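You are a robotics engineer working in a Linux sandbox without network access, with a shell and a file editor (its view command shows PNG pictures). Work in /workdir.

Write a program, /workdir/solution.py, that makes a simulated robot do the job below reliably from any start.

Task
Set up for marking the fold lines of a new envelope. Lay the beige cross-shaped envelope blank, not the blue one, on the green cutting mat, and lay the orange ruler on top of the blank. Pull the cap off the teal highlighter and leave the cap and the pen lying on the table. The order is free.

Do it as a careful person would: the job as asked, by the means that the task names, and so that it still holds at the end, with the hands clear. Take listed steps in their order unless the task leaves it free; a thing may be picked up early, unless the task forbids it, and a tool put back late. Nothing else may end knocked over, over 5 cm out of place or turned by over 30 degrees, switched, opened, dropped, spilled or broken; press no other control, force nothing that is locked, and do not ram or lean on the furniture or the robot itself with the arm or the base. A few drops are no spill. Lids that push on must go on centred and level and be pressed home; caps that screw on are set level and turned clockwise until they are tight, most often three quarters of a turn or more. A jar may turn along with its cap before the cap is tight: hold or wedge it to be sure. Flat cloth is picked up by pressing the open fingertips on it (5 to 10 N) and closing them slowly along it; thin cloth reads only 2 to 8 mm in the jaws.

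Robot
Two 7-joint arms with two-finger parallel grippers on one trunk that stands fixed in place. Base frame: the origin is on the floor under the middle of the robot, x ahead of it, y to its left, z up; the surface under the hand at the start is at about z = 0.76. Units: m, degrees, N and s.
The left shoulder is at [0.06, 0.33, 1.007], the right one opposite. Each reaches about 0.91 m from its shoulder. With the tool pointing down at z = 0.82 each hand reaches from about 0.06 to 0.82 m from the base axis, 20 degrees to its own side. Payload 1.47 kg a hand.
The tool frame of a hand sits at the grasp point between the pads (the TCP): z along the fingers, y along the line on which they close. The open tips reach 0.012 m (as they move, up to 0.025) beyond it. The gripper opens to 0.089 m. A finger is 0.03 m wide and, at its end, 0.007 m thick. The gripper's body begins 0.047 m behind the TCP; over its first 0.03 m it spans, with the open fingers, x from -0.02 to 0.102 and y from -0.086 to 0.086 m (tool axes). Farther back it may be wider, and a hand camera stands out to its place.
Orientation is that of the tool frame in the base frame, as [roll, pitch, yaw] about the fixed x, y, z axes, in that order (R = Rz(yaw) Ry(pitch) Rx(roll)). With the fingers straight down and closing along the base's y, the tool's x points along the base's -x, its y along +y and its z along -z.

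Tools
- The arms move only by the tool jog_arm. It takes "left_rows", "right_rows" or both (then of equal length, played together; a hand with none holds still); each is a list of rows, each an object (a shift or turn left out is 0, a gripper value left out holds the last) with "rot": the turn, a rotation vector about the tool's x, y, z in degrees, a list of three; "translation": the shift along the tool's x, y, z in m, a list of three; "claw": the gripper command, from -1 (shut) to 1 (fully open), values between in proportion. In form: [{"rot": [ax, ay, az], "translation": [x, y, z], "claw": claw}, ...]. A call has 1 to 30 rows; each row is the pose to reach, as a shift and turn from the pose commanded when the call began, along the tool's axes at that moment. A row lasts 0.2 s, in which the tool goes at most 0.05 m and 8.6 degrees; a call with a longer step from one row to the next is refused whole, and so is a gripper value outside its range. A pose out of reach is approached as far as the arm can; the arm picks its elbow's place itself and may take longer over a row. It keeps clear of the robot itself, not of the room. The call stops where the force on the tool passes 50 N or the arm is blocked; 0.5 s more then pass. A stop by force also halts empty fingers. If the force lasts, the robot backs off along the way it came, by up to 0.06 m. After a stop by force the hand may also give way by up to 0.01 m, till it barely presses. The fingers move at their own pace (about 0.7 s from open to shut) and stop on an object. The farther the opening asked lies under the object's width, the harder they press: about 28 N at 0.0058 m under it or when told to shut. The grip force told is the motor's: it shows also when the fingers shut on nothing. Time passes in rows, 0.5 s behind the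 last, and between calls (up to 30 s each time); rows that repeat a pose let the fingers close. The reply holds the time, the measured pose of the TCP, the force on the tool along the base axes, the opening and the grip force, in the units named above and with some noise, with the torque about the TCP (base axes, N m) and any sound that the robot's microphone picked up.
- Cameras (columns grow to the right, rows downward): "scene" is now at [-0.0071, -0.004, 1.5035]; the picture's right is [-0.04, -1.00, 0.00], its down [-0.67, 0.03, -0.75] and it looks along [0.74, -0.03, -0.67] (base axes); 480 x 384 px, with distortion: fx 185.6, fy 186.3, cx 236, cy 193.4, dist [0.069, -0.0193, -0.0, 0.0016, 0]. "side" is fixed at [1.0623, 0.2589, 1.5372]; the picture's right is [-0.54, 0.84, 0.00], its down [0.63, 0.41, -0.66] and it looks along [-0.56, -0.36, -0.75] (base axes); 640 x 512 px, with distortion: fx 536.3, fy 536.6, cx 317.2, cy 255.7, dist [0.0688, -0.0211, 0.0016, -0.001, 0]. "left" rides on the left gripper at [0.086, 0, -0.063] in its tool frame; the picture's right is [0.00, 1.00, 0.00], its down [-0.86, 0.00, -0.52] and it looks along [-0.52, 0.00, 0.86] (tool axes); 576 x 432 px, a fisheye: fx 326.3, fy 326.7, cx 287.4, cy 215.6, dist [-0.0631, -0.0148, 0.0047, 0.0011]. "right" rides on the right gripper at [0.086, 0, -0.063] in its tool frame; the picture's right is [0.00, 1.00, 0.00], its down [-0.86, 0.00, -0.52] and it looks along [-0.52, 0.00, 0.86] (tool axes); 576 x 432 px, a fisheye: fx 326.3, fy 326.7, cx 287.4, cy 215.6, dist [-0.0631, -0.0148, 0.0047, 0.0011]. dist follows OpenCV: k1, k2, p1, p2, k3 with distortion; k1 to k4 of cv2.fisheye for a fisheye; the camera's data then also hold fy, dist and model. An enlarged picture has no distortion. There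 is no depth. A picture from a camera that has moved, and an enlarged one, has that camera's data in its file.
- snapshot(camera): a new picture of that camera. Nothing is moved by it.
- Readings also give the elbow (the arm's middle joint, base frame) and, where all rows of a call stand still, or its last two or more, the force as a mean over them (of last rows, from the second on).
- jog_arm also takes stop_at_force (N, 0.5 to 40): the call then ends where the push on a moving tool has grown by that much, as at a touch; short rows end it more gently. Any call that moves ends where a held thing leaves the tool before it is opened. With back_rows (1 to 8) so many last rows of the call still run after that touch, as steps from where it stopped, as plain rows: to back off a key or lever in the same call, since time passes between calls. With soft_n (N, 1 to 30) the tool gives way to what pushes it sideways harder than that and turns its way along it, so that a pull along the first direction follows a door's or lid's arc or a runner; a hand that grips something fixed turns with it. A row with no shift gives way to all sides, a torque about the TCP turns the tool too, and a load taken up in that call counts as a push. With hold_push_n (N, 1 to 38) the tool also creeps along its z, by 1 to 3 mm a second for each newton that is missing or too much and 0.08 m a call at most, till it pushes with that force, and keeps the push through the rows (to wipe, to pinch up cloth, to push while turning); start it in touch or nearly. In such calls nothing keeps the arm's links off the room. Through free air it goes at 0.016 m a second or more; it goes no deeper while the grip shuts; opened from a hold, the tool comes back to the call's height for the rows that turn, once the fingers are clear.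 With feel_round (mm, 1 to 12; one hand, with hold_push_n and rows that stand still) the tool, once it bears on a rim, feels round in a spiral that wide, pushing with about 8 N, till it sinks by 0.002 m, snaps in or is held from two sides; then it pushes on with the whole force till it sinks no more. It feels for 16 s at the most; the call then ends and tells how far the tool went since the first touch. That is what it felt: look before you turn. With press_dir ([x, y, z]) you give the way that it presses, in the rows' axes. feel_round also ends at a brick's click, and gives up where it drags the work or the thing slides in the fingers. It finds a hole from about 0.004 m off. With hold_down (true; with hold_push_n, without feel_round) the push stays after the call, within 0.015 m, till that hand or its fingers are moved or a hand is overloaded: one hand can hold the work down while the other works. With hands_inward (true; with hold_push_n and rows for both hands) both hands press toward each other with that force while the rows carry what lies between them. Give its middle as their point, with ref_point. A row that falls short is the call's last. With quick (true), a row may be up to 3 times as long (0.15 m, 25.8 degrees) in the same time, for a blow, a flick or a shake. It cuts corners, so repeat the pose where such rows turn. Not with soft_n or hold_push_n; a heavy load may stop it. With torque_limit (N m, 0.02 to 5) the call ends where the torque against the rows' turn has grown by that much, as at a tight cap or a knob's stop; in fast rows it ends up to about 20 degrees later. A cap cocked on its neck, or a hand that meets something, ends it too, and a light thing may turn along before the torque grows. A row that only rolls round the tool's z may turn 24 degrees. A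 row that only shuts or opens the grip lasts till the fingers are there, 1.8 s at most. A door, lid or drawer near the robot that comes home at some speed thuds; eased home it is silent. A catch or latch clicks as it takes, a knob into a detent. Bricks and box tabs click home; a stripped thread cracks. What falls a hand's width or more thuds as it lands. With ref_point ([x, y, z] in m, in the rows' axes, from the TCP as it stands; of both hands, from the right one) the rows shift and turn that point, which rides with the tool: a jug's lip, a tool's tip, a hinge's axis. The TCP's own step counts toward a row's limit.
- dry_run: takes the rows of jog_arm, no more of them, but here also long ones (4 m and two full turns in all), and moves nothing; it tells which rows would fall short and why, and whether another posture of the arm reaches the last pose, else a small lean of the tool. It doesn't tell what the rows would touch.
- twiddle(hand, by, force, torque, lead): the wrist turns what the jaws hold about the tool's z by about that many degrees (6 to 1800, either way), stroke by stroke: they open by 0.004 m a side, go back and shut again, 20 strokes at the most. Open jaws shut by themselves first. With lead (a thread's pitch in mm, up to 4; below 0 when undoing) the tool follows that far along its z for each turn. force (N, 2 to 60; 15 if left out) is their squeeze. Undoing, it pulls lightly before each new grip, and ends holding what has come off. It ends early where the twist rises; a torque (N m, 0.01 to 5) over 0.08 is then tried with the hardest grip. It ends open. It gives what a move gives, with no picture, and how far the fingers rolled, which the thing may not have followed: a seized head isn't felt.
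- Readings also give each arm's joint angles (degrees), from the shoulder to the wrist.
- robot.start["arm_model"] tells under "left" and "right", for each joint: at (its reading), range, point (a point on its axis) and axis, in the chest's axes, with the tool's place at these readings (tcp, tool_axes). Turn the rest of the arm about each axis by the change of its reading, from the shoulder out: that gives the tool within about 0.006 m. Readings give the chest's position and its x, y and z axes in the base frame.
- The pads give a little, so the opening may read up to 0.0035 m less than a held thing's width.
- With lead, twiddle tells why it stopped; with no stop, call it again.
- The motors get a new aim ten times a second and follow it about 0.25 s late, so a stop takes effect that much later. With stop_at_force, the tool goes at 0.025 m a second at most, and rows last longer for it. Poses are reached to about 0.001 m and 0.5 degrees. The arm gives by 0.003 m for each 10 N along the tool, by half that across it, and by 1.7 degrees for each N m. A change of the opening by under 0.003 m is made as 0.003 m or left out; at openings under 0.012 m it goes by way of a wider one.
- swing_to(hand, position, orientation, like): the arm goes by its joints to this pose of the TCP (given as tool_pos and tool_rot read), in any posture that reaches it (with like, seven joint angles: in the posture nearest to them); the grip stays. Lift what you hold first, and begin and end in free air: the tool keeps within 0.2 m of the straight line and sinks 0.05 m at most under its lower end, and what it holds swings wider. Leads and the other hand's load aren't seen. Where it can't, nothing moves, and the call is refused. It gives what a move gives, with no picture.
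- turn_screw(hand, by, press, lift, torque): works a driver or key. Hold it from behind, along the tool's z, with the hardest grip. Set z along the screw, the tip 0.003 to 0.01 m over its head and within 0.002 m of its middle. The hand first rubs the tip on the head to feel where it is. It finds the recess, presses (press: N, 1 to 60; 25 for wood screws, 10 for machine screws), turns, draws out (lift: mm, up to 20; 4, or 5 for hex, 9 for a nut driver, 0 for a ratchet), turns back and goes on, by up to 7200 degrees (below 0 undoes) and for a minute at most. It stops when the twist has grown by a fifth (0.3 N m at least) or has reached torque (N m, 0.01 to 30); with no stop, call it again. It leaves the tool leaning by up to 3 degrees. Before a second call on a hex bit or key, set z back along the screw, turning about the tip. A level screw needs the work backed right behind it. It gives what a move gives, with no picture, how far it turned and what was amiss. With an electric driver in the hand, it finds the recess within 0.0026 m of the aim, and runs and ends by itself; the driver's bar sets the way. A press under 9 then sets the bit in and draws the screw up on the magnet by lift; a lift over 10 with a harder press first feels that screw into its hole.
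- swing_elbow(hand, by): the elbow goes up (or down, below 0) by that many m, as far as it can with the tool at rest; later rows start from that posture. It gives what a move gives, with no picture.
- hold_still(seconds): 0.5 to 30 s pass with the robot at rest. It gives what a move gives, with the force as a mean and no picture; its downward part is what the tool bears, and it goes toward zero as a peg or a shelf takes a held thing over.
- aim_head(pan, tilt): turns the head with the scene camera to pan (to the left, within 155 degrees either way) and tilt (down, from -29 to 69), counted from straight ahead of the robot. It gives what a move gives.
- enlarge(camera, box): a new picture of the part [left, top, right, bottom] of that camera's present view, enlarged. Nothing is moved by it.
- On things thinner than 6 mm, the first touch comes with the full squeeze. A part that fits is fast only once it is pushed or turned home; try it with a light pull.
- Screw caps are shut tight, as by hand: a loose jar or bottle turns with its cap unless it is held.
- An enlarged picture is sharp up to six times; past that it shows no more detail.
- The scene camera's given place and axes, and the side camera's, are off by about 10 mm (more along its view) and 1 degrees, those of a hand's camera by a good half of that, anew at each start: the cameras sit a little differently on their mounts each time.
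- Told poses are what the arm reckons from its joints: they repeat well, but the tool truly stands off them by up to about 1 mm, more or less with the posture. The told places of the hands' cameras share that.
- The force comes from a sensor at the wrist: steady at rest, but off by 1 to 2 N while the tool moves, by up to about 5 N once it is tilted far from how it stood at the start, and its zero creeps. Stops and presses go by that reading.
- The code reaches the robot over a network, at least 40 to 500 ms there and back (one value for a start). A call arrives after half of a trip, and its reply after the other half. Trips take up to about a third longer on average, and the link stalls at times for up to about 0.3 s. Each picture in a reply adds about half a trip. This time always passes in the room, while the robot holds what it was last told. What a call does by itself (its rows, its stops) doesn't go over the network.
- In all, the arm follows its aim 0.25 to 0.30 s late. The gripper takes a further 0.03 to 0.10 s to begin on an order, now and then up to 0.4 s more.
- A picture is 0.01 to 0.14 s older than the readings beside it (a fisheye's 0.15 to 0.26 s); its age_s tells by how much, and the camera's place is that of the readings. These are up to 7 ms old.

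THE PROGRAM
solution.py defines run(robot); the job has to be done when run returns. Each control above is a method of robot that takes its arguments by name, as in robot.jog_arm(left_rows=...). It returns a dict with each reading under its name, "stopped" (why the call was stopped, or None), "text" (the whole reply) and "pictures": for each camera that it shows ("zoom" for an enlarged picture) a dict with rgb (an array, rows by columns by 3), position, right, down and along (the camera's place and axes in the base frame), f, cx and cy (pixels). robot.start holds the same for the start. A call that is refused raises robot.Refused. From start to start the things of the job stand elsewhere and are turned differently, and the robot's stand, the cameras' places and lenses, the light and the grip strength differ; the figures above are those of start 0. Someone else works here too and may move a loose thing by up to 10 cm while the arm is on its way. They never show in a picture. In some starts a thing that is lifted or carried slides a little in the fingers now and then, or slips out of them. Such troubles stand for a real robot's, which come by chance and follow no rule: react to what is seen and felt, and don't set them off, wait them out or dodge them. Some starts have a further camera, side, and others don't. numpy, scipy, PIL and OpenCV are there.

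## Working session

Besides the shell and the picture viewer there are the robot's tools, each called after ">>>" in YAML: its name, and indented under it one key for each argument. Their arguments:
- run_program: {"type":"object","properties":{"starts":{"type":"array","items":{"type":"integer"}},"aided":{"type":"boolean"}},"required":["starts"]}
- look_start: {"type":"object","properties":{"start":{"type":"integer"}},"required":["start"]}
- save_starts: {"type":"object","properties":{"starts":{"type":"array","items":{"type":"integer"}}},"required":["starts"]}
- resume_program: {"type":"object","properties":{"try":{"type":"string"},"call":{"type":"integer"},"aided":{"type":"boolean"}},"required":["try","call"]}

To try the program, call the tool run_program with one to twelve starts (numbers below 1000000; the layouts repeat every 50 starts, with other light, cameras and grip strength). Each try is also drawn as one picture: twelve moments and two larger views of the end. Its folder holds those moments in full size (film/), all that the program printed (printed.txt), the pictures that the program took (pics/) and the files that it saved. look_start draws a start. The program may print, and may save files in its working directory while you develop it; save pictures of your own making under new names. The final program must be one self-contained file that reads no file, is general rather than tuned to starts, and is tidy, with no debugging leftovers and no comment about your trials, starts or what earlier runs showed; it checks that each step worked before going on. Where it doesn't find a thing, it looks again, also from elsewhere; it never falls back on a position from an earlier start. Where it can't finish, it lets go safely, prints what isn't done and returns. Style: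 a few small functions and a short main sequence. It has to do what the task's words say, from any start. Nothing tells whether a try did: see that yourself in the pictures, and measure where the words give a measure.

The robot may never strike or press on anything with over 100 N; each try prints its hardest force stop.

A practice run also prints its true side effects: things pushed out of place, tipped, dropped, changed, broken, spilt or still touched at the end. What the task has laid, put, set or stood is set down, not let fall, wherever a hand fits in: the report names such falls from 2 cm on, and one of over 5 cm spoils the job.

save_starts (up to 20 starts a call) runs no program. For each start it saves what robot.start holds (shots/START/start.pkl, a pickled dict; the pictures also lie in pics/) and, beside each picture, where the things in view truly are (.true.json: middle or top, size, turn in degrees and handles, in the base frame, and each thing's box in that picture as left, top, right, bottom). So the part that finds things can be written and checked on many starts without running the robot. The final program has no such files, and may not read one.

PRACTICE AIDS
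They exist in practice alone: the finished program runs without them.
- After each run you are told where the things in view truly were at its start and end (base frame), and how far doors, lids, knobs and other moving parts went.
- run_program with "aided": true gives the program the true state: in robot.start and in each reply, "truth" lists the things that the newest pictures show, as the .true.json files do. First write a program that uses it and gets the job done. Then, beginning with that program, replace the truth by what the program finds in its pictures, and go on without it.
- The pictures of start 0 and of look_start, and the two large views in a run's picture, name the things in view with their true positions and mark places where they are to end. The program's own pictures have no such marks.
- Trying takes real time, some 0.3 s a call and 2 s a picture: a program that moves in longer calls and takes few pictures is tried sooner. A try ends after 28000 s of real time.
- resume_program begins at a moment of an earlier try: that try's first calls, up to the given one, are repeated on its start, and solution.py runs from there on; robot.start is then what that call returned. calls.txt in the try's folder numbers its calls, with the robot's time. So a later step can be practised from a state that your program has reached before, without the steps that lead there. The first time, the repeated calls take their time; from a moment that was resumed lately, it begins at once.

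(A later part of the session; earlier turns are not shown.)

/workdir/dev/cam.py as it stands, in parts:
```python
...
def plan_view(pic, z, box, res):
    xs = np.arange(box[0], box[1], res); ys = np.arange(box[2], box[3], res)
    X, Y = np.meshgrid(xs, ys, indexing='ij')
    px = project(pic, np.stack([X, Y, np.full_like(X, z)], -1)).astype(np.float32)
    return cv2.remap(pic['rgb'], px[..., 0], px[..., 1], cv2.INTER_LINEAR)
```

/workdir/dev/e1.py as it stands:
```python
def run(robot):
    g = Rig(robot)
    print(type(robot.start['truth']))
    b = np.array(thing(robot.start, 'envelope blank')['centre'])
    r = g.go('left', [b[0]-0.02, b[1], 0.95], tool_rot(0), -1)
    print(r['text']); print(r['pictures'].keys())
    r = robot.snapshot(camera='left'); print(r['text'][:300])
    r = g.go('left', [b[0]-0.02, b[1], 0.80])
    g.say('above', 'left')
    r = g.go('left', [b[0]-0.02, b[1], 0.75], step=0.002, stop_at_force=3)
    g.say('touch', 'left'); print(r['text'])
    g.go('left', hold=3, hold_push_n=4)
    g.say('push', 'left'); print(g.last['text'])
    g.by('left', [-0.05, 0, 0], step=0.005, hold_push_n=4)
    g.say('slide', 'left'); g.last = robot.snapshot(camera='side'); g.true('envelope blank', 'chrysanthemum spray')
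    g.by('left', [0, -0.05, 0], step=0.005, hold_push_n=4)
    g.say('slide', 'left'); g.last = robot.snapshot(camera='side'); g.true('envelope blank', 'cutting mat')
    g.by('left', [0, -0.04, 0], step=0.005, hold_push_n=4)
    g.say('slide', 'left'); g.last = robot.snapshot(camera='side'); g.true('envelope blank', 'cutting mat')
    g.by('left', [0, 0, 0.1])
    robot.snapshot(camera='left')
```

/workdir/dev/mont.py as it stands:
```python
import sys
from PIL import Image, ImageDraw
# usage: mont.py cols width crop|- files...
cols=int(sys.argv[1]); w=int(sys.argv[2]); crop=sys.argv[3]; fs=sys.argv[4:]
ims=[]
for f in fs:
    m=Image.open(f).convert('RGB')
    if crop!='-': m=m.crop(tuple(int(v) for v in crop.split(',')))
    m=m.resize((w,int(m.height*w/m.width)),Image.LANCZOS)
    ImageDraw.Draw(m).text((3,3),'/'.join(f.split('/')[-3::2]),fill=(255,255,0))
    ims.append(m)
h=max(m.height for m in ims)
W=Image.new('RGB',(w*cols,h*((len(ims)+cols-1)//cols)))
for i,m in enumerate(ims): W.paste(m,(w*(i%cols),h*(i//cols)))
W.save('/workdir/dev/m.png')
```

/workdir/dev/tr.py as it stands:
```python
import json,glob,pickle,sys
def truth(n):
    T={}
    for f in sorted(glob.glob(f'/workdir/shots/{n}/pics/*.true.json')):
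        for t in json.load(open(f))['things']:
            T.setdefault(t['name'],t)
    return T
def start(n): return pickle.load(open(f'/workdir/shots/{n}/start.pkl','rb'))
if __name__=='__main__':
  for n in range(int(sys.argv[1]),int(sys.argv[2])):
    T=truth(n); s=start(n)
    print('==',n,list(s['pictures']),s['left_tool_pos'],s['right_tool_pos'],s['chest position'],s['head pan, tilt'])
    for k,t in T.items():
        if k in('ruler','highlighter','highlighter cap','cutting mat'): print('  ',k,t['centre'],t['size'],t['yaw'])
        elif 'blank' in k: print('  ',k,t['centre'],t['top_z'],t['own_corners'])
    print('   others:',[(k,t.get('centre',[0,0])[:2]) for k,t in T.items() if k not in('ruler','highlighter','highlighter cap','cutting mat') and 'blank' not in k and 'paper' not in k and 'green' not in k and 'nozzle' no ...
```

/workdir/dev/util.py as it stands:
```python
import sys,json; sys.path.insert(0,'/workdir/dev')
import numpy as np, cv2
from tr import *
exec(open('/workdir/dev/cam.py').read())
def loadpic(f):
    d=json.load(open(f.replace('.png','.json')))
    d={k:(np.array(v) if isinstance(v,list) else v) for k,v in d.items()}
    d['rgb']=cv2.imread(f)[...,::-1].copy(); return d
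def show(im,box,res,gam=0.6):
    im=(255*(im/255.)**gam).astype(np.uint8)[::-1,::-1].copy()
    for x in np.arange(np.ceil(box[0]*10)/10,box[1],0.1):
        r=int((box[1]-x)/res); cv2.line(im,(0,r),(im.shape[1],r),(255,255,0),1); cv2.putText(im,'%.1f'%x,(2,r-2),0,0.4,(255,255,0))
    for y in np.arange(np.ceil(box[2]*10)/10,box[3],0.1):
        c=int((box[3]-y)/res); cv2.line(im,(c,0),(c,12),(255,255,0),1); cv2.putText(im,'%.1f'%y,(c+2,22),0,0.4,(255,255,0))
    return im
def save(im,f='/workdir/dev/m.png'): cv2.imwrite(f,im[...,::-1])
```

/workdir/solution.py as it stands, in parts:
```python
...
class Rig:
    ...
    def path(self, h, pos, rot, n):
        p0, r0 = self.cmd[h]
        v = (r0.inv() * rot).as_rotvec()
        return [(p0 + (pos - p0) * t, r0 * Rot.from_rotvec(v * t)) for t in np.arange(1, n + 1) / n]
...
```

View /workdir/dev/m.png

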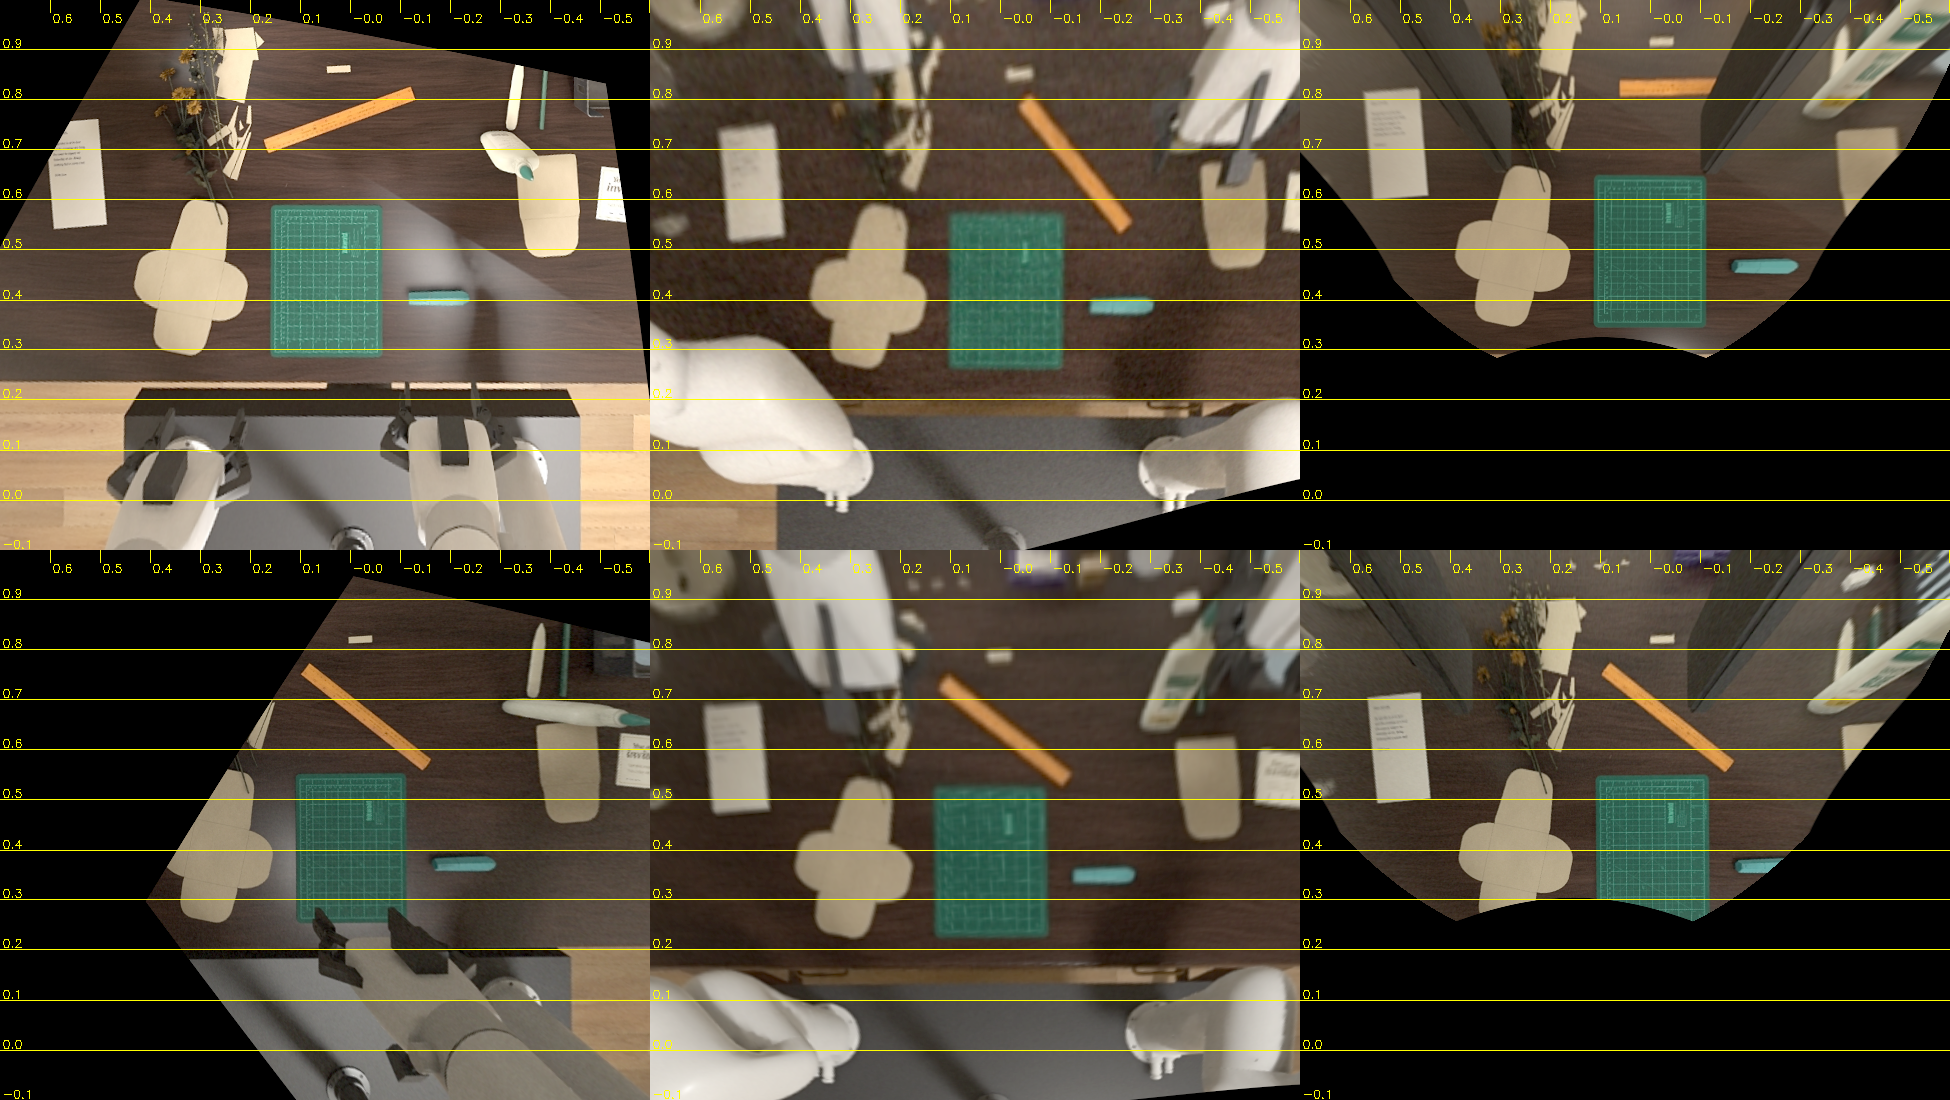

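```bash
cd /workdir; cat > dev/lib.py <<'E'
import numpy as np
import cv2
from scipy.spatial.transform import Rotation as Rot

def tool_rot(yaw=0.0, lean=0.0, side=0.0):
    return (Rot.from_euler('z', yaw, degrees=True) * Rot.from_euler('x', side, degrees=True)
            * Rot.from_euler('y', 180 - lean, degrees=True))

def heading(yaw):
    return np.array([np.cos(np.radians(yaw)), np.sin(np.radians(yaw)), 0.0])

class Rig:
    def __init__(self, robot):
        self.robot = robot
        self.last = robot.start
        self.ang = {h: np.zeros(3) for h in ('left', 'right')}
    def pos(self, h): return np.array(self.last[h + '_tool_pos'])
    def rot(self, h): return Rot.from_euler('xyz', self.last[h + '_tool_rot'], degrees=True)
    def force(self, h): return np.array(self.last[h + '_force'])
    def move(self, goals, step=0.04, turn=7.5, hold=0, **kw):
        n = 1
        G = {}
        for h, g in goals.items():
            p = self.pos(h) if g[0] is None else np.array(g[0], float)
            a = self.ang[h] if g[1] is None else np.array((list(g[1]) + [0, 0])[:3], float)
            G[h] = (self.pos(h), p, self.ang[h], a, g[2])
            n = max(n, int(np.ceil(np.linalg.norm(p - self.pos(h)) / step)), int(np.ceil(np.linalg.norm(a - self.ang[h]) / turn)))
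        ts = np.minimum(np.arange(1, n + hold + 1) / n, 1)
        size = 20 if max(np.abs(g[3] - g[2]).max() for g in G.values()) > 150 else 30
        for i in range(0, len(ts), size):
            args = {}
            for h, (p0, p1, a0, a1, gap) in G.items():
                back = self.rot(h).inv()
                rows = []
                for t in ts[i:i + size]:
                    self.ang[h] = a0 + (a1 - a0) * t
                    row = {'translation': back.apply(p0 + (p1 - p0) * t - self.pos(h)).tolist(),
                           'rot': (back * tool_rot(*self.ang[h])).as_rotvec(degrees=True).tolist()}
                    if gap is not None: row['claw'] = float(np.clip(gap / 0.0887 * 2 - 1, -1, 1))
                    rows.append(row)
                args[h + '_rows'] = rows
            self.last = self.robot.jog_arm(**args, **kw)
            if self.last['stopped']: break
        return self.last
    def go(self, h, pos=None, ang=None, gap=None, **kw):
        return self.move({h: (pos, ang, gap)}, **kw)
    def by(self, h, d, ang=None, gap=None, **kw):
        return self.go(h, self.pos(h) + d, ang, gap, **kw)
    def say(self, tag, h):
        L = self.last
        print(tag, 't', L['time_s'], L[h + '_tool_pos'], L[h + '_tool_rot'], 'F', L[h + '_force'], 'open', L[h + '_opening'], L[h + '_finger_force'], 'J', [round(j) for j in L[h + '_joint angles']], 'stop:', (L['stopped'] or '')[:70])
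    def true(self, *names, cam='side'):
        r = self.robot.snapshot(camera=cam)
        for t in r.get('truth', []):
            if t['name'] in names: print('   ', [v for k, v in t.items() if k not in ('box', 'corners', 'size')])
        return r

def thing(reply, name):
    return next((t for t in reply['truth'] if t['name'] == name), None)
E
cat > dev/e2.py <<'E'
def run(robot):
    g = Rig(robot); h = 'left'
    b = np.array(thing(robot.start, 'envelope blank')['centre'])
    ax = -13
    c = b - 0.02 * heading(ax)
    g.go(h, [c[0], c[1], 0.80], [ax + 90], 0.08)
    g.go(h, [c[0], c[1], 0.76], step=0.002, stop_at_force=2); g.say('touch', h)
    g.go(h, hold=2, hold_push_n=4); g.say('push', h)
    g.by(h, [-0.04, 0.015, 0], [90], step=0.005, turn=2, hold_push_n=4); g.say('slide', h); g.true('envelope blank')
    g.go(h, hold=2, hold_push_n=8); g.say('push', h)
    g.go(h, gap=0.076, hold=2, hold_push_n=8); g.say('bow', h); g.true('envelope blank'); robot.snapshot(camera='left')
    g.by(h, [0.02, -0.075, 0], step=0.005, hold_push_n=8); g.say('slide', h); g.true('envelope blank', 'cutting mat')
    g.go(h, gap=0.08, hold=2, hold_push_n=5); g.say('flat', h); g.true('envelope blank')
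    for i in range(4):
        g.by(h, [0.0, -0.05, 0], step=0.005, hold_push_n=4); g.say('slide', h); g.true('envelope blank', 'cutting mat')
    g.by(h, [0, 0, 0.15]); g.true('envelope blank', 'cutting mat')
E
cat dev/lib.py dev/e2.py > solution.py
```

```text
(no output)
```

>>> run_program:
  starts: [0]
  aided: true

```text
start 0: the program ran to its end; ended at 36 s after 23 calls; force stops 0; side effects: none; picture: runs/004_start0/film.png
truly, at the start (base frame, m): envelope blank middle [0.504, 0.267, 0.761], its own corners [[0.375, 0.338, 0.76], [0.357, 0.254, 0.76], [0.642, 0.2, 0.765], [0.657, 0.272, 0.765]], 100% lying open; green mat top [0.5, 0.0, 0.762], turned 0.0 degrees; ruler middle [0.829, -0.095, 0.761], turned 92.0 degrees; highlighter middle [0.47, -0.23, 0.768], turned -89.0 degrees; cutting mat middle [0.5, 0.0, 0.761], turned 0.0 degrees; highlighter cap middle [0.469, -0.183, 0.769], turned 91.0 degrees; glue nozzle middle [0.783, -0.34, 0.935], turned to 0.0 degrees (shut 0.0, open 180.0); long thin paper wedge middle [0.747, 0.169, 0.76], its own corners [[0.703, 0.192, 0.76], [0.699, 0.179, 0.76], [0.794, 0.151, 0.76], [0.793, 0.155, 0.76]], 100% lying open; right table drawer middle [0.487, -0.37, 0.664], slid to 0.0 (shut 0.0, open 0.31); long wide paper wedge middle [0.76, 0.176, 0.76], its own corners [[0.716, 0.208, 0.761], [0.703, 0.194, 0.76], [0.81, 0.151, 0.761], [0.716, 0.208, 0.761]], 100% lying open; finished envelope middle [0.667, -0.441, 0.761], its own corners [[0.555, -0.406, 0.76], [0.561, -0.492, 0.76], [0.644, -0.48, 0.761], [0.639, -0.406, 0.761]], 52% lying open; paper scrap middle [0.781, 0.172, 0.76], its own corners [[0.775, 0.176, 0.76], [0.775, 0.176, 0.76], [0.783, 0.167, 0.76], [0.783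, 0.178, 0.76]], 100% lying open; paper scrap middle [0.779, 0.192, 0.76], its own corners [[0.772, 0.196, 0.76], [0.764, 0.187, 0.76], [0.79, 0.193, 0.76], [0.79, 0.193, 0.76]], 100% lying open; paper strip middle [0.781, 0.184, 0.76], its own corners [[0.753, 0.184, 0.76], [0.753, 0.184, 0.76], [0.804, 0.184, 0.76], [0.788, 0.191, 0.76]], 100% lying open; glue bottle middle [0.783, -0.34, 0.842], turned -90.0 degrees; paper strip middle [0.786, 0.216, 0.76], its own corners [[0.766, 0.233, 0.76], [0.793, 0.192, 0.76], [0.808, 0.201, 0.76], [0.777, 0.239, 0.76]], 100% lying open
truly, at the end (base frame, m): envelope blank middle [0.485, 0.012, 0.762], its own corners [[0.343, 0.053, 0.76], [0.344, -0.034, 0.763], [0.635, -0.022, 0.763], [0.633, 0.051, 0.76]], 100% lying open; green mat top [0.505, -0.117, 0.762], turned 2.0 degrees; ruler middle [0.829, -0.095, 0.761], turned 92.0 degrees; highlighter middle [0.473, -0.297, 0.768], turned 96.0 degrees; cutting mat middle [0.505, -0.118, 0.761], turned 2.0 degrees; highlighter cap middle [0.471, -0.25, 0.769], turned 92.0 degrees; long thin paper wedge middle [0.747, 0.169, 0.76], its own corners [[0.703, 0.192, 0.76], [0.699, 0.179, 0.76], [0.794, 0.151, 0.76], [0.793, 0.155, 0.76]], 100% lying open; glue nozzle middle [0.783, -0.34, 0.935], turned to 0.0 degrees (shut 0.0, open 180.0); long wide paper wedge middle [0.76, 0.176, 0.76], its own corners [[0.716, 0.208, 0.761], [0.703, 0.194, 0.76], [0.81, 0.151, 0.761], [0.716, 0.208, 0.761]], 100% lying open; right table drawer middle [0.487, -0.37, 0.664], slid to 0.0 (shut 0.0, open 0.31); finished envelope middle [0.667, -0.441, 0.761], its own corners [[0.555, -0.406, 0.76], [0.561, -0.492, 0.76], [0.644, -0.48, 0.761], [0.639, -0.406, 0.761]], 52% lying open;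 paper scrap middle [0.781, 0.172, 0.76], its own corners [[0.775, 0.176, 0.76], [0.775, 0.176, 0.76], [0.783, 0.167, 0.76], [0.783, 0.178, 0.76]], 100% lying open; paper scrap middle [0.779, 0.192, 0.76], its own corners [[0.772, 0.196, 0.76], [0.764, 0.187, 0.76], [0.79, 0.193, 0.76], [0.79, 0.193, 0.76]], 100% lying open; paper strip middle [0.781, 0.184, 0.76], its own corners [[0.753, 0.184, 0.76], [0.753, 0.184, 0.76], [0.804, 0.184, 0.76], [0.788, 0.191, 0.76]], 100% lying open; paper scrap middle [0.808, 0.172, 0.76], its own corners [[0.797, 0.174, 0.76], [0.803, 0.166, 0.76], [0.803, 0.166, 0.76], [0.816, 0.174, 0.76]], 100% lying open; glue bottle middle [0.783, -0.34, 0.842], turned -90.0 degrees
truly, parts that move: glue nozzle turns from 0 (shut) to 180 (open) degrees: 0 at the start, 0 to 0 on the way, 0 at the end; right table drawer slides from 0 (shut) to 310 (open) mm: 0 at the start, 0 to 0 on the way, 0 at the end; left table drawer slides from 0 (shut) to 310 (open) mm: 0 at the start, 0 to 0 on the way, 0 at the end
8 [0.4476, 0.2855, 0.7778] [-179.9, -0.1, -90.1] F [2.0, 0.2, 8.5] open 0.0745 3.4 J [14, 7, -7, 146, 2, 28, -85] stop: 
    ['envelope blank', [0.469, 0.286, 0.764], 0.773, [[0.329, 0.327, 0.76], [0.331, 0.241, 0.766], [0.616, 0.251, 0.76], [0.615, 0.325, 0.762]], 1.0]
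slide t 18.6 [0.4662, 0.2121, 0.7781] [179.8, 0.0, -89.7] F [-0.5, 2.1, 7.8] open 0.0741 2.8 J [20, 12, -3, 138, 1, 30, -75] stop: 
    ['envelope blank', [0.487, 0.212, 0.764], 0.774, [[0.347, 0.252, 0.76], [0.349, 0.166, 0.767], [0.634, 0.179, 0.76], [0.632, 0.252, 0.761]], 1.0]
    ['cutting mat', [0.5, 0.0, 0.761], 0.0, 0, [0.76, 0.762]]
flat t 20.4 [0.4653, 0.2116, 0.7758] [179.6, 0.0, -90.1] F [-0.5, 0.4, 5.3] open 0.0809 1.7 J [19, 12, -3, 138, 2, 30, -75] stop: 
    ['envelope blank', [0.487, 0.211, 0.76], 0.763, [[0.344, 0.253, 0.76], [0.345, 0.166, 0.76], [0.636, 0.176, 0.76], [0.635, 0.25, 0.76]], 1.0]
slide t 23.6 [0.4654, 0.1617, 0.7762] [179.8, 0.0, -90.0] F [0.0, 1.1, 3.8] open 0.0802 0.7 J [24, 14, -1, 135, 1, 31, -68] stop: 
    ['envelope blank', [0.487, 0.161, 0.761], 0.768, [[0.344, 0.202, 0.76], [0.346, 0.116, 0.762], [0.636, 0.127, 0.76], [0.635, 0.2, 0.76]], 1.0]
    ['cutting mat', [0.5, 0.0, 0.761], 0.0, 0, [0.76, 0.762]]
slide t 26.8 [0.4649, 0.1118, 0.7762] [-179.8, -0.1, -89.9] F [0.2, 1.6, 4.3] open 0.0802 1.2 J [28, 17, 1, 131, 0, 32, -61] stop: 
    ['envelope blank', [0.487, 0.113, 0.767], 0.804, [[0.344, 0.152, 0.76], [0.346, 0.067, 0.77], [0.636, 0.078, 0.769], [0.635, 0.151, 0.761]], 1.0]
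    ['cutting mat', [0.502, -0.019, 0.761], 1.0, 0, [0.76, 0.762]]
slide t 30.1 [0.4653, 0.0617, 0.7764] [180.0, 0.2, -90.1] F [0.2, 1.7, 3.3] open 0.0802 1.1 J [31, 21, 2, 125, -2, 34, -55] stop: 
    ['envelope blank', [0.487, 0.064, 0.768], 0.811, [[0.344, 0.103, 0.76], [0.346, 0.017, 0.77], [0.636, 0.028, 0.772], [0.635, 0.101, 0.762]], 1.0]
    ['cutting mat', [0.504, -0.068, 0.761], 1.0, 0, [0.76, 0.762]]
slide t 33.2 [0.4647, 0.0119, 0.7763] [-179.9, 0.1, -89.9] F [0.3, 1.9, 3.7] open 0.0802 1.2 J [35, 25, 3, 118, -3, 37, -50] stop: 
    ['envelope blank', [0.486, 0.013, 0.768], 0.809, [[0.344, 0.052, 0.76], [0.345, -0.033, 0.769], [0.635, -0.022, 0.771], [0.634, 0.051, 0.762]], 1.0]
    ['cutting mat', [0.505, -0.118, 0.761], 2.0, 0, [0.76, 0.762]]
    ['envelope blank', [0.485, 0.012, 0.762], 0.764, [[0.343, 0.053, 0.76], [0.344, -0.034, 0.763], [0.635, -0.022, 0.763], [0.633, 0.051, 0.76]], 1.0]
    ['cutting mat', [0.505, -0.118, 0.761], 2.0, 0, [0.76, 0.762]]
```

```bash
cd /workdir; R=$(ls -d runs/* | tail -1); cat $R/printed.txt;  python3 dev/mont.py 4 420 250,180,620,470 $(ls $R/pics/*side.png | tail -n +2)
```

```text
touch t 6.6 [0.4845, 0.2711, 0.7764] [180.0, 0.1, -103.0] F [-0.1, -0.2, 0.7] open 0.0799 0.0 J [13, 13, -5, 138, 2, 30, -97] stop: stopped in row 14 (left hand): the force on the tool changed by as muc
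push t 8.0 [0.4848, 0.2711, 0.7761] [179.9, 0.1, -103.0] F [-0.8, 0.1, 4.0] open 0.0802 1.6 J [13, 13, -5, 138, 2, 30, -97] stop: 
slide t 10.6 [0.4465, 0.2858, 0.7759] [-179.6, -0.2, -90.2] F [1.1, -0.4, 3.7] open 0.0802 0.4 J [14, 7, -7, 146, 2, 27, -85] stop: 
    ['envelope blank', [0.469, 0.285, 0.76], 0.761, [[0.326, 0.327, 0.76], [0.327, 0.241, 0.76], [0.618, 0.25, 0.76], [0.617, 0.324, 0.76]], 1.0]
push t 12.3 [0.4469, 0.2856, 0.7756] [-179.7, -0.1, -89.9] F [0.1, 0.0, 7.9] open 0.0813 2.5 J [14, 7, -7, 146, 2, 27, -85] stop: 
bow t 13.8 [0.4476, 0.2855, 0.7778] [-179.9, -0.1, -90.1] F [2.0, 0.2, 8.5] open 0.0745 3.4 J [14, 7, -7, 146, 2, 28, -85] stop: 
    ['envelope blank', [0.469, 0.286, 0.764], 0.773, [[0.329, 0.327, 0.76], [0.331, 0.241, 0.766], [0.616, 0.251, 0.76], [0.615, 0.325, 0.762]], 1.0]
slide t 18.6 [0.4662, 0.2121, 0.7781] [179.8, 0.0, -89.7] F [-0.5, 2.1, 7.8] open 0.0741 2.8 J [20, 12, -3, 138, 1, 30, -75] stop: 
    ['envelope blank', [0.487, 0.212, 0.764], 0.774, [[0.347, 0.252, 0.76], [0.349, 0.166, 0.767], [0.634, 0.179, 0.76], [0.632, 0.252, 0.761]], 1.0]
    ['cutting mat', [0.5, 0.0, 0.761], 0.0, 0, [0.76, 0.762]]
flat t 20.4 [0.4653, 0.2116, 0.7758] [179.6, 0.0, -90.1] F [-0.5, 0.4, 5.3] open 0.0809 1.7 J [19, 12, -3, 138, 2, 30, -75] stop: 
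    ['envelope blank', [0.487, 0.211, 0.76], 0.763, [[0.344, 0.253, 0.76], [0.345, 0.166, 0.76], [0.636, 0.176, 0.76], [0.635, 0.25, 0.76]], 1.0]
slide t 23.6 [0.4654, 0.1617, 0.7762] [179.8, 0.0, -90.0] F [0.0, 1.1, 3.8] open 0.0802 0.7 J [24, 14, -1, 135, 1, 31, -68] stop: 
    ['envelope blank', [0.487, 0.161, 0.761], 0.768, [[0.344, 0.202, 0.76], [0.346, 0.116, 0.762], [0.636, 0.127, 0.76], [0.635, 0.2, 0.76]], 1.0]
    ['cutting mat', [0.5, 0.0, 0.761], 0.0, 0, [0.76, 0.762]]
slide t 26.8 [0.4649, 0.1118, 0.7762] [-179.8, -0.1, -89.9] F [0.2, 1.6, 4.3] open 0.0802 1.2 J [28, 17, 1, 131, 0, 32, -61] stop: 
    ['envelope blank', [0.487, 0.113, 0.767], 0.804, [[0.344, 0.152, 0.76], [0.346, 0.067, 0.77], [0.636, 0.078, 0.769], [0.635, 0.151, 0.761]], 1.0]
    ['cutting mat', [0.502, -0.019, 0.761], 1.0, 0, [0.76, 0.762]]
slide t 30.1 [0.4653, 0.0617, 0.7764] [180.0, 0.2, -90.1] F [0.2, 1.7, 3.3] open 0.0802 1.1 J [31, 21, 2, 125, -2, 34, -55] stop: 
    ['envelope blank', [0.487, 0.064, 0.768], 0.811, [[0.344, 0.103, 0.76], [0.346, 0.017, 0.77], [0.636, 0.028, 0.772], [0.635, 0.101, 0.762]], 1.0]
    ['cutting mat', [0.504, -0.068, 0.761], 1.0, 0, [0.76, 0.762]]
slide t 33.2 [0.4647, 0.0119, 0.7763] [-179.9, 0.1, -89.9] F [0.3, 1.9, 3.7] open 0.0802 1.2 J [35, 25, 3, 118, -3, 37, -50] stop: 
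    ['envelope blank', [0.486, 0.013, 0.768], 0.809, [[0.344, 0.052, 0.76], [0.345, -0.033, 0.769], [0.635, -0.022, 0.771], [0.634, 0.051, 0.762]], 1.0]
    ['cutting mat', [0.505, -0.118, 0.761], 2.0, 0, [0.76, 0.762]]
    ['envelope blank', [0.485, 0.012, 0.762], 0.764, [[0.343, 0.053, 0.76], [0.344, -0.034, 0.763], [0.635, -0.022, 0.763], [0.633, 0.051, 0.76]], 1.0]
    ['cutting mat', [0.505, -0.118, 0.761], 2.0, 0, [0.76, 0.762]]
```

View /workdir/dev/m.png

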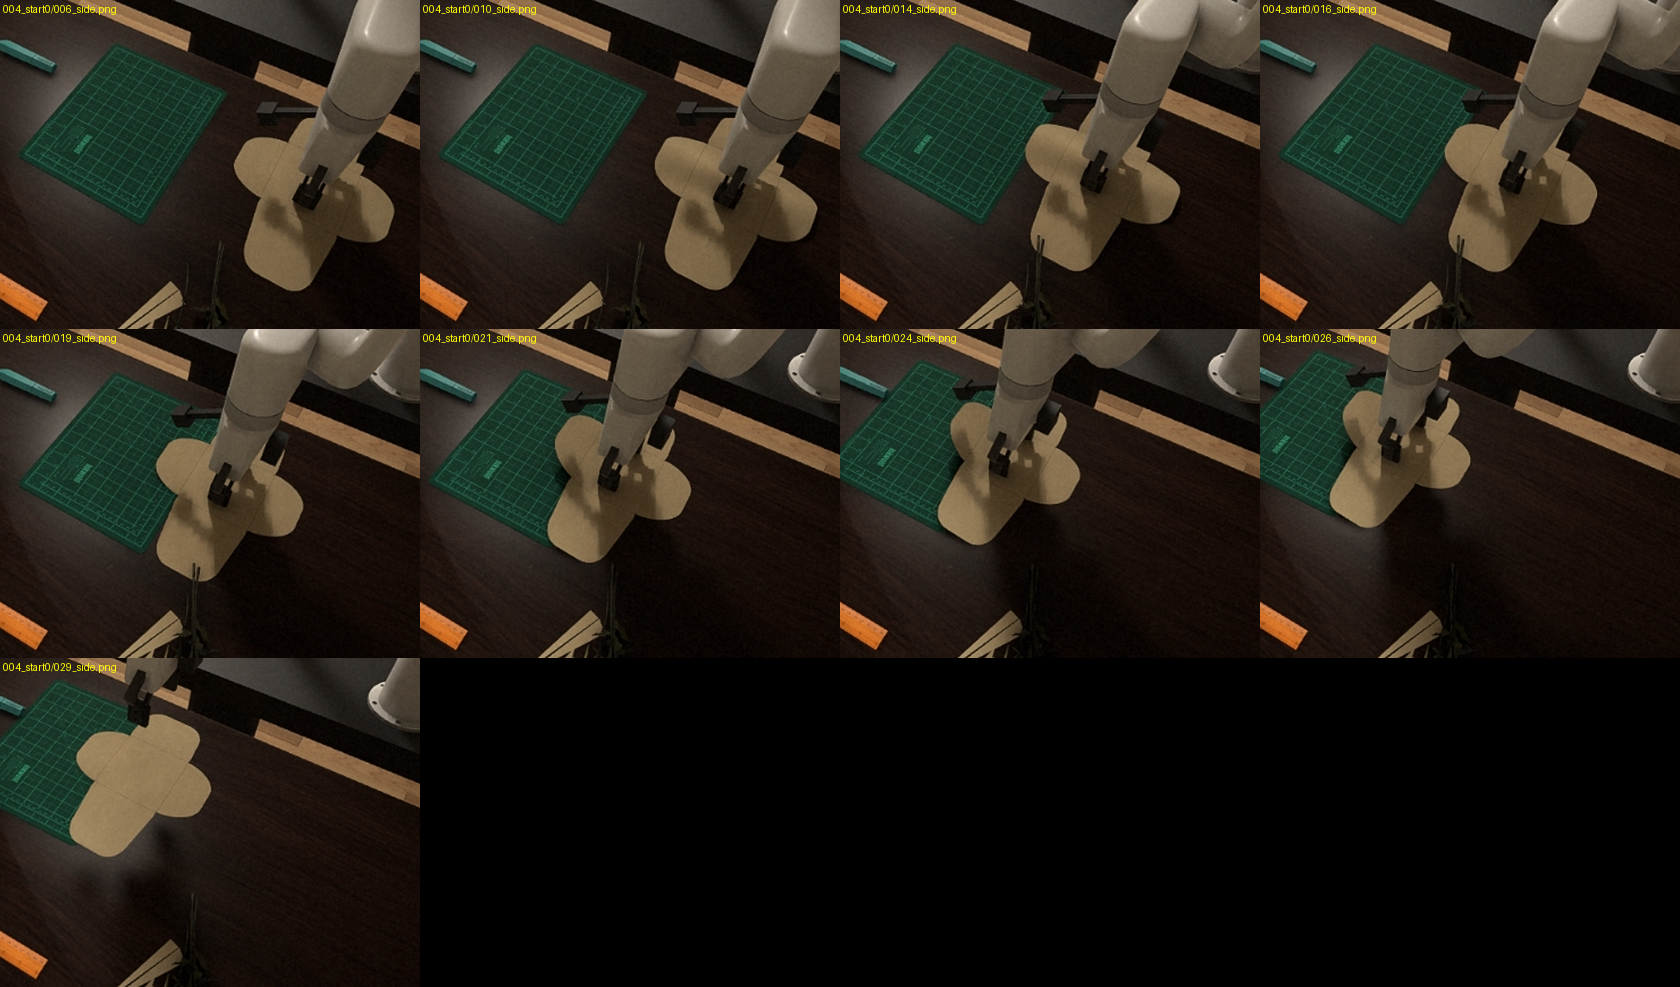

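```bash
cd /workdir; cat > dev/col.py <<'E'
from util import *
import collections
D=collections.defaultdict(list)
for n in range(40):
    T=truth(n); s=start(n); h=np.array(T['highlighter']['centre']); m=np.array([h[0]+.03,h[1]+.23,.76])
    P={'mat':m,'blank':m+[0,.267,0],'ruler':np.array(T['ruler']['centre']),'pen':h+[0,0,.008],'table':m+[-.1,-.3,0],'table2':m+[.1,-.25,0],'env':m+[.17,-.44,0],'letter':m+[.2,.52,0]}
    for c in ('scene','left','right'):
        pic=s['pictures'][c]
        for k,p in P.items():
            im=plan_view(pic,p[2],(p[0]-.03,p[0]+.03,p[1]-.03,p[1]+.03),.002).reshape(-1,3).astype(float)
            if (im.sum(1)==0).any(): continue
            if k=='ruler': im=im[np.argsort(im[:,2]-im[:,0])[:100]]
            if k=='pen': im=im[np.argsort(im[:,0]-im[:,1])[:100]]
            D[k].append(np.r_[np.median(im,0),n,('scene','left','right').index(c)])
im=np.full((700,1500,3),255,np.uint8)
cols=dict(mat=(0,120,0),blank=(200,170,0),ruler=(255,60,0),pen=(0,180,220),table=(0,0,0),table2=(90,90,90),env=(255,0,255),letter=(0,0,255))
for k,v in D.items():
    v=np.array(v); r=np.log((v[:,0]+4)/(v[:,1]+4)); b=np.log((v[:,2]+4)/(v[:,1]+4)); l=v[:,:3].max(1)
    print(k,len(v),'r',np.percentile(r,[0,10,50,90,100]).round(2),'b',np.percentile(b,[0,10,50,90,100]).round(2),'max',np.percentile(l,[0,10,50,90,100]).round())
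    for a,bb,ll in zip(r,b,l):
        cv2.circle(im,(int(450+a*300),int(200-bb*300)),3,cols[k],-1); cv2.circle(im,(int(1200+a*300),int(690-ll*2.6)),3,cols[k],-1)
save(im)
E
cd dev; python3 col.py
```

```text
mat 102 r [-1.23 -1.08 -1.02 -0.95 -0.85] b [-0.37 -0.33 -0.29 -0.23 -0.19] max [43. 46. 54. 63. 75.]
blank 75 r [0.1  0.12 0.17 0.21 0.25] b [-0.38 -0.36 -0.32 -0.27 -0.23] max [ 99. 118. 139. 166. 190.]
ruler 120 r [0.15 0.51 0.59 0.64 0.68] b [-1.16 -1.08 -0.96 -0.72 -0.18] max [ 21. 151. 186. 218. 255.]
pen 90 r [-0.87 -0.81 -0.74 -0.64 -0.55] b [-0.13 -0.09 -0.05  0.    0.03] max [ 60. 105. 124. 147. 180.]
table 58 r [0.24 0.32 0.41 0.5  0.54] b [-0.47 -0.41 -0.33 -0.21 -0.08] max [14. 17. 24. 35. 48.]
table2 105 r [0.22 0.31 0.38 0.44 0.62] b [-0.95 -0.36 -0.29 -0.23 -0.17] max [ 18.  26.  33.  40. 128.]
env 91 r [-0.02  0.12  0.17  0.21  0.27] b [-0.41 -0.37 -0.33 -0.28  0.  ] max [ 54. 100. 126. 150. 194.]
letter 79 r [0.05 0.06 0.1  0.15 0.19] b [-0.26 -0.23 -0.19 -0.15 -0.1 ] max [ 95. 108. 125. 159. 176.]
```

View /workdir/dev/m.png

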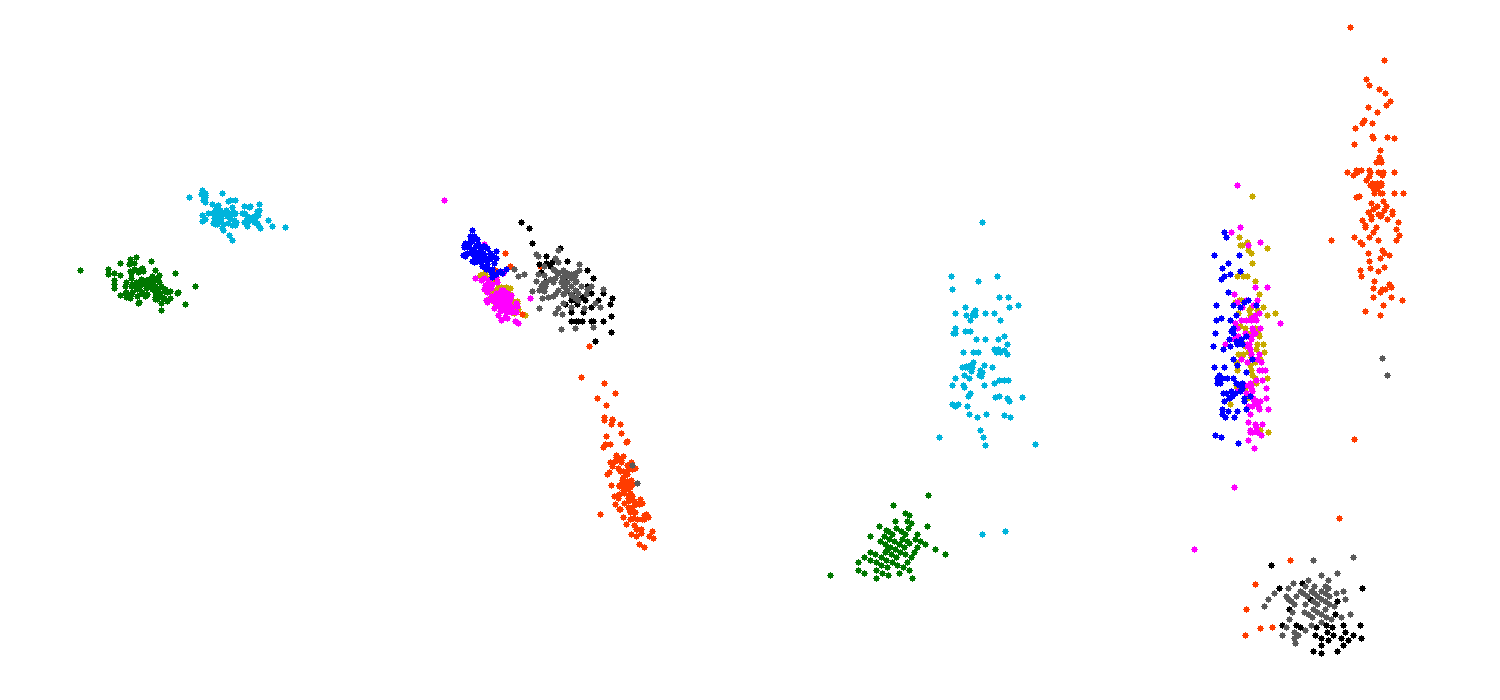

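```bash
cd /workdir; python3 - <<'E'
import sys; sys.path.insert(0,'dev')
from tr import *
import numpy as np
for h in ('left','right'):
    J=np.array([start(n)[h+'_joint angles'] for n in range(40)]); print(h,J.min(0),J.max(0)); 
    R=np.array([start(n)[h+'_tool_rot'] for n in range(40)]); print(np.abs(R).min(0),np.abs(R).max(0))
print([len(start(n)['pictures']) for n in range(40)])
E
cat > dev/e3.py <<'E'
V = np.array
def az(h, p): return np.degrees(np.arctan2(p[1] - (0.33 if h == 'left' else -0.33), p[0] - 0.06))
def touch(g, h, z=0.755):
    p = g.pos(h); g.go(h, [p[0], p[1], z], step=0.004, stop_at_force=2); g.say('touch', h)
def run(robot):
    g = Rig(robot); h = 'left'
    g.move({'left': ([0.36, 0.48, 1.0], [90], 0.08), 'right': ([0.36, -0.48, 1.0], [-180], 0.055)}); g.say('park', 'left'); g.say('park', 'right')
    robot.aim_head(pan=0, tilt=52)
    S = robot.snapshot(camera='scene')
    z = robot.enlarge(camera='scene', box=[100, 90, 380, 290])['pictures']['zoom']; print({k: (v.shape if k == 'rgb' else v) for k, v in z.items()})
    B = V(thing(S, 'envelope blank')['centre']); M = V(thing(S, 'cutting mat')['centre']); P = V(thing(S, 'highlighter')['centre']); Ru = thing(S, 'ruler')
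    ax = -13
    c = B - 0.02 * heading(ax) + 0.02 * heading(ax + 90)
    g.go(h, [B[0], B[1] - 0.05, 0.98], [ax + 90]); robot.snapshot(camera='left')
    g.go(h, [c[0], c[1], 0.79])
    touch(g, h)
    g.go(h, [M[0] - 0.055, M[1] + 0.27, g.pos(h)[2]], [90], step=0.01, turn=3, hold_push_n=4)
    g.go(h, hold=1, hold_push_n=8)
    g.go(h, gap=0.076, hold=1, hold_push_n=8); g.say('bow', h)
    g.by(h, [0, -0.05, 0], step=0.01, hold_push_n=8)
    g.go(h, gap=0.08, hold=1, hold_push_n=4); g.say('flat', h)
    g.by(h, [0, -0.07, 0], step=0.008, hold_push_n=4); g.say('slide', h); g.true('envelope blank', 'cutting mat')
    g.by(h, [0, 0, 0.025], gap=0.04)
    g.by(h, [0, -0.09, 0])
    touch(g, h)
    g.by(h, [0.035, -0.13, 0], step=0.01, hold_push_n=3); g.say('drag', h); g.true('envelope blank', 'cutting mat')
    g.by(h, [0, 0, 0.15]); g.true('envelope blank', 'cutting mat')
    # pen
    g.move({'left': ([P[0], P[1] + 0.2, 0.92], [270, 20], 0.055), 'right': ([P[0], P[1] - 0.05, 0.92], [-270, 20], 0.055)}); g.say('pre', 'left'); g.say('pre', 'right')
    robot.snapshot(camera='right'); robot.snapshot(camera='left')
    g.move({'left': ([P[0], P[1] + 0.056, 0.81], None, None), 'right': ([P[0], P[1] - 0.015, 0.81], None, None)}); g.say('pre', 'left'); g.say('pre', 'right')
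    robot.snapshot(camera='right'); robot.snapshot(camera='left')
    for h in ('right', 'left'):
        touch(g, h); g.by(h, [0, 0, 0.004]); g.go(h, gap=0); g.say('grip', h)
    g.true('highlighter', 'highlighter cap')
    g.by('right', [0, -0.012, 0], step=0.002); g.say('pull', 'right'); g.say('pull', 'left')
    g.by('right', [0, -0.05, 0], step=0.008); g.say('pull', 'right'); g.say('pull', 'left')
    g.true('highlighter', 'highlighter cap')
    g.move({'left': (None, None, 0.05), 'right': (None, None, 0.05)})
    g.move({h: (g.pos(h) + [0, 0, 0.1], None, None) for h in ('left', 'right')})
    robot.snapshot(camera='right'); g.true('highlighter', 'highlighter cap')
    # ruler
    h = 'right'
    R = V(Ru['centre']); a = az(h, R); far = np.hypot(R[0] - 0.06, R[1] + 0.33)
    g.move({'left': ([0.36, 0.48, 1.0], [180], None), 'right': ([0.55, -0.15, 0.98], [-180], None)})
    if far > 0.69:
        g.go(h, R * [1, 1, 0] + [0, 0, 0.82], [a - 180, -35], 0); g.say('far', h); robot.snapshot(camera='right')
        touch(g, h)
        g.by(h, -(far - 0.66) * heading(a), step=0.01, hold_push_n=4, press_dir=g.rot(h).inv().apply([0, 0, -1]).tolist()); g.say('drag', h)
        g.by(h, [0, 0, 0.1]); S = g.true('ruler', 'cutting mat'); Ru = thing(S, 'ruler'); R = V(Ru['centre'])
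    yaw = (Ru['yaw'] + 90) % 180 - 270
    g.go(h, R * [1, 1, 0] + [0, 0, 0.95] - 0.05 * heading(yaw), [yaw], 0.05); g.say('look', h); robot.snapshot(camera='right')
    g.go(h, R * [1, 1, 0] + [0, 0, 0.797]); robot.snapshot(camera='right')
    touch(g, h)
    g.go(h, gap=0, hold=2, hold_push_n=2); g.say('grip', h)
    g.by(h, [0, 0, 0.07], step=0.02); g.say('lift', h); g.true('ruler'); robot.snapshot(camera='right')
    g.go(h, [M[0], M[1], g.pos(h)[2]], [-180]); g.true('ruler'); robot.snapshot(camera='right')
    g.go(h, [M[0], M[1], 0.797]); touch(g, h)
    g.go(h, gap=0.045); g.by(h, [0, 0, 0.1]); g.true('ruler', 'envelope blank', 'cutting mat')
    g.go(h, [0.36, -0.48, 1.0]); robot.enlarge(camera='scene', box=[100, 90, 380, 290])
E
cat dev/lib.py dev/e3.py > solution.py
```

```text
left [ -20.1  -40.4  -98.7   85.   -41.7   63.8 -163.5] [ 122.9   25.7   34.6  127.5    0.4   79.2 -135.1]
[179.9   0.  179.8] [180.    0.2 180. ]
right [ -84.1  -45.3  -88.6   92.1  -43.3   60.7 -160.3] [ 117.2   42.4   99.3  127.2   -0.7   88.4 -133.5]
[179.7   0.  179.7] [180.    0.2 180. ]
[4, 4, 4, 4, 4, 4, 4, 4, 4, 4, 4, 4, 4, 4, 4, 4, 4, 4, 4, 4, 4, 4, 4, 4, 4, 4, 4, 4, 4, 4, 4, 4, 4, 4, 4, 4, 4, 4, 4, 4]
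```

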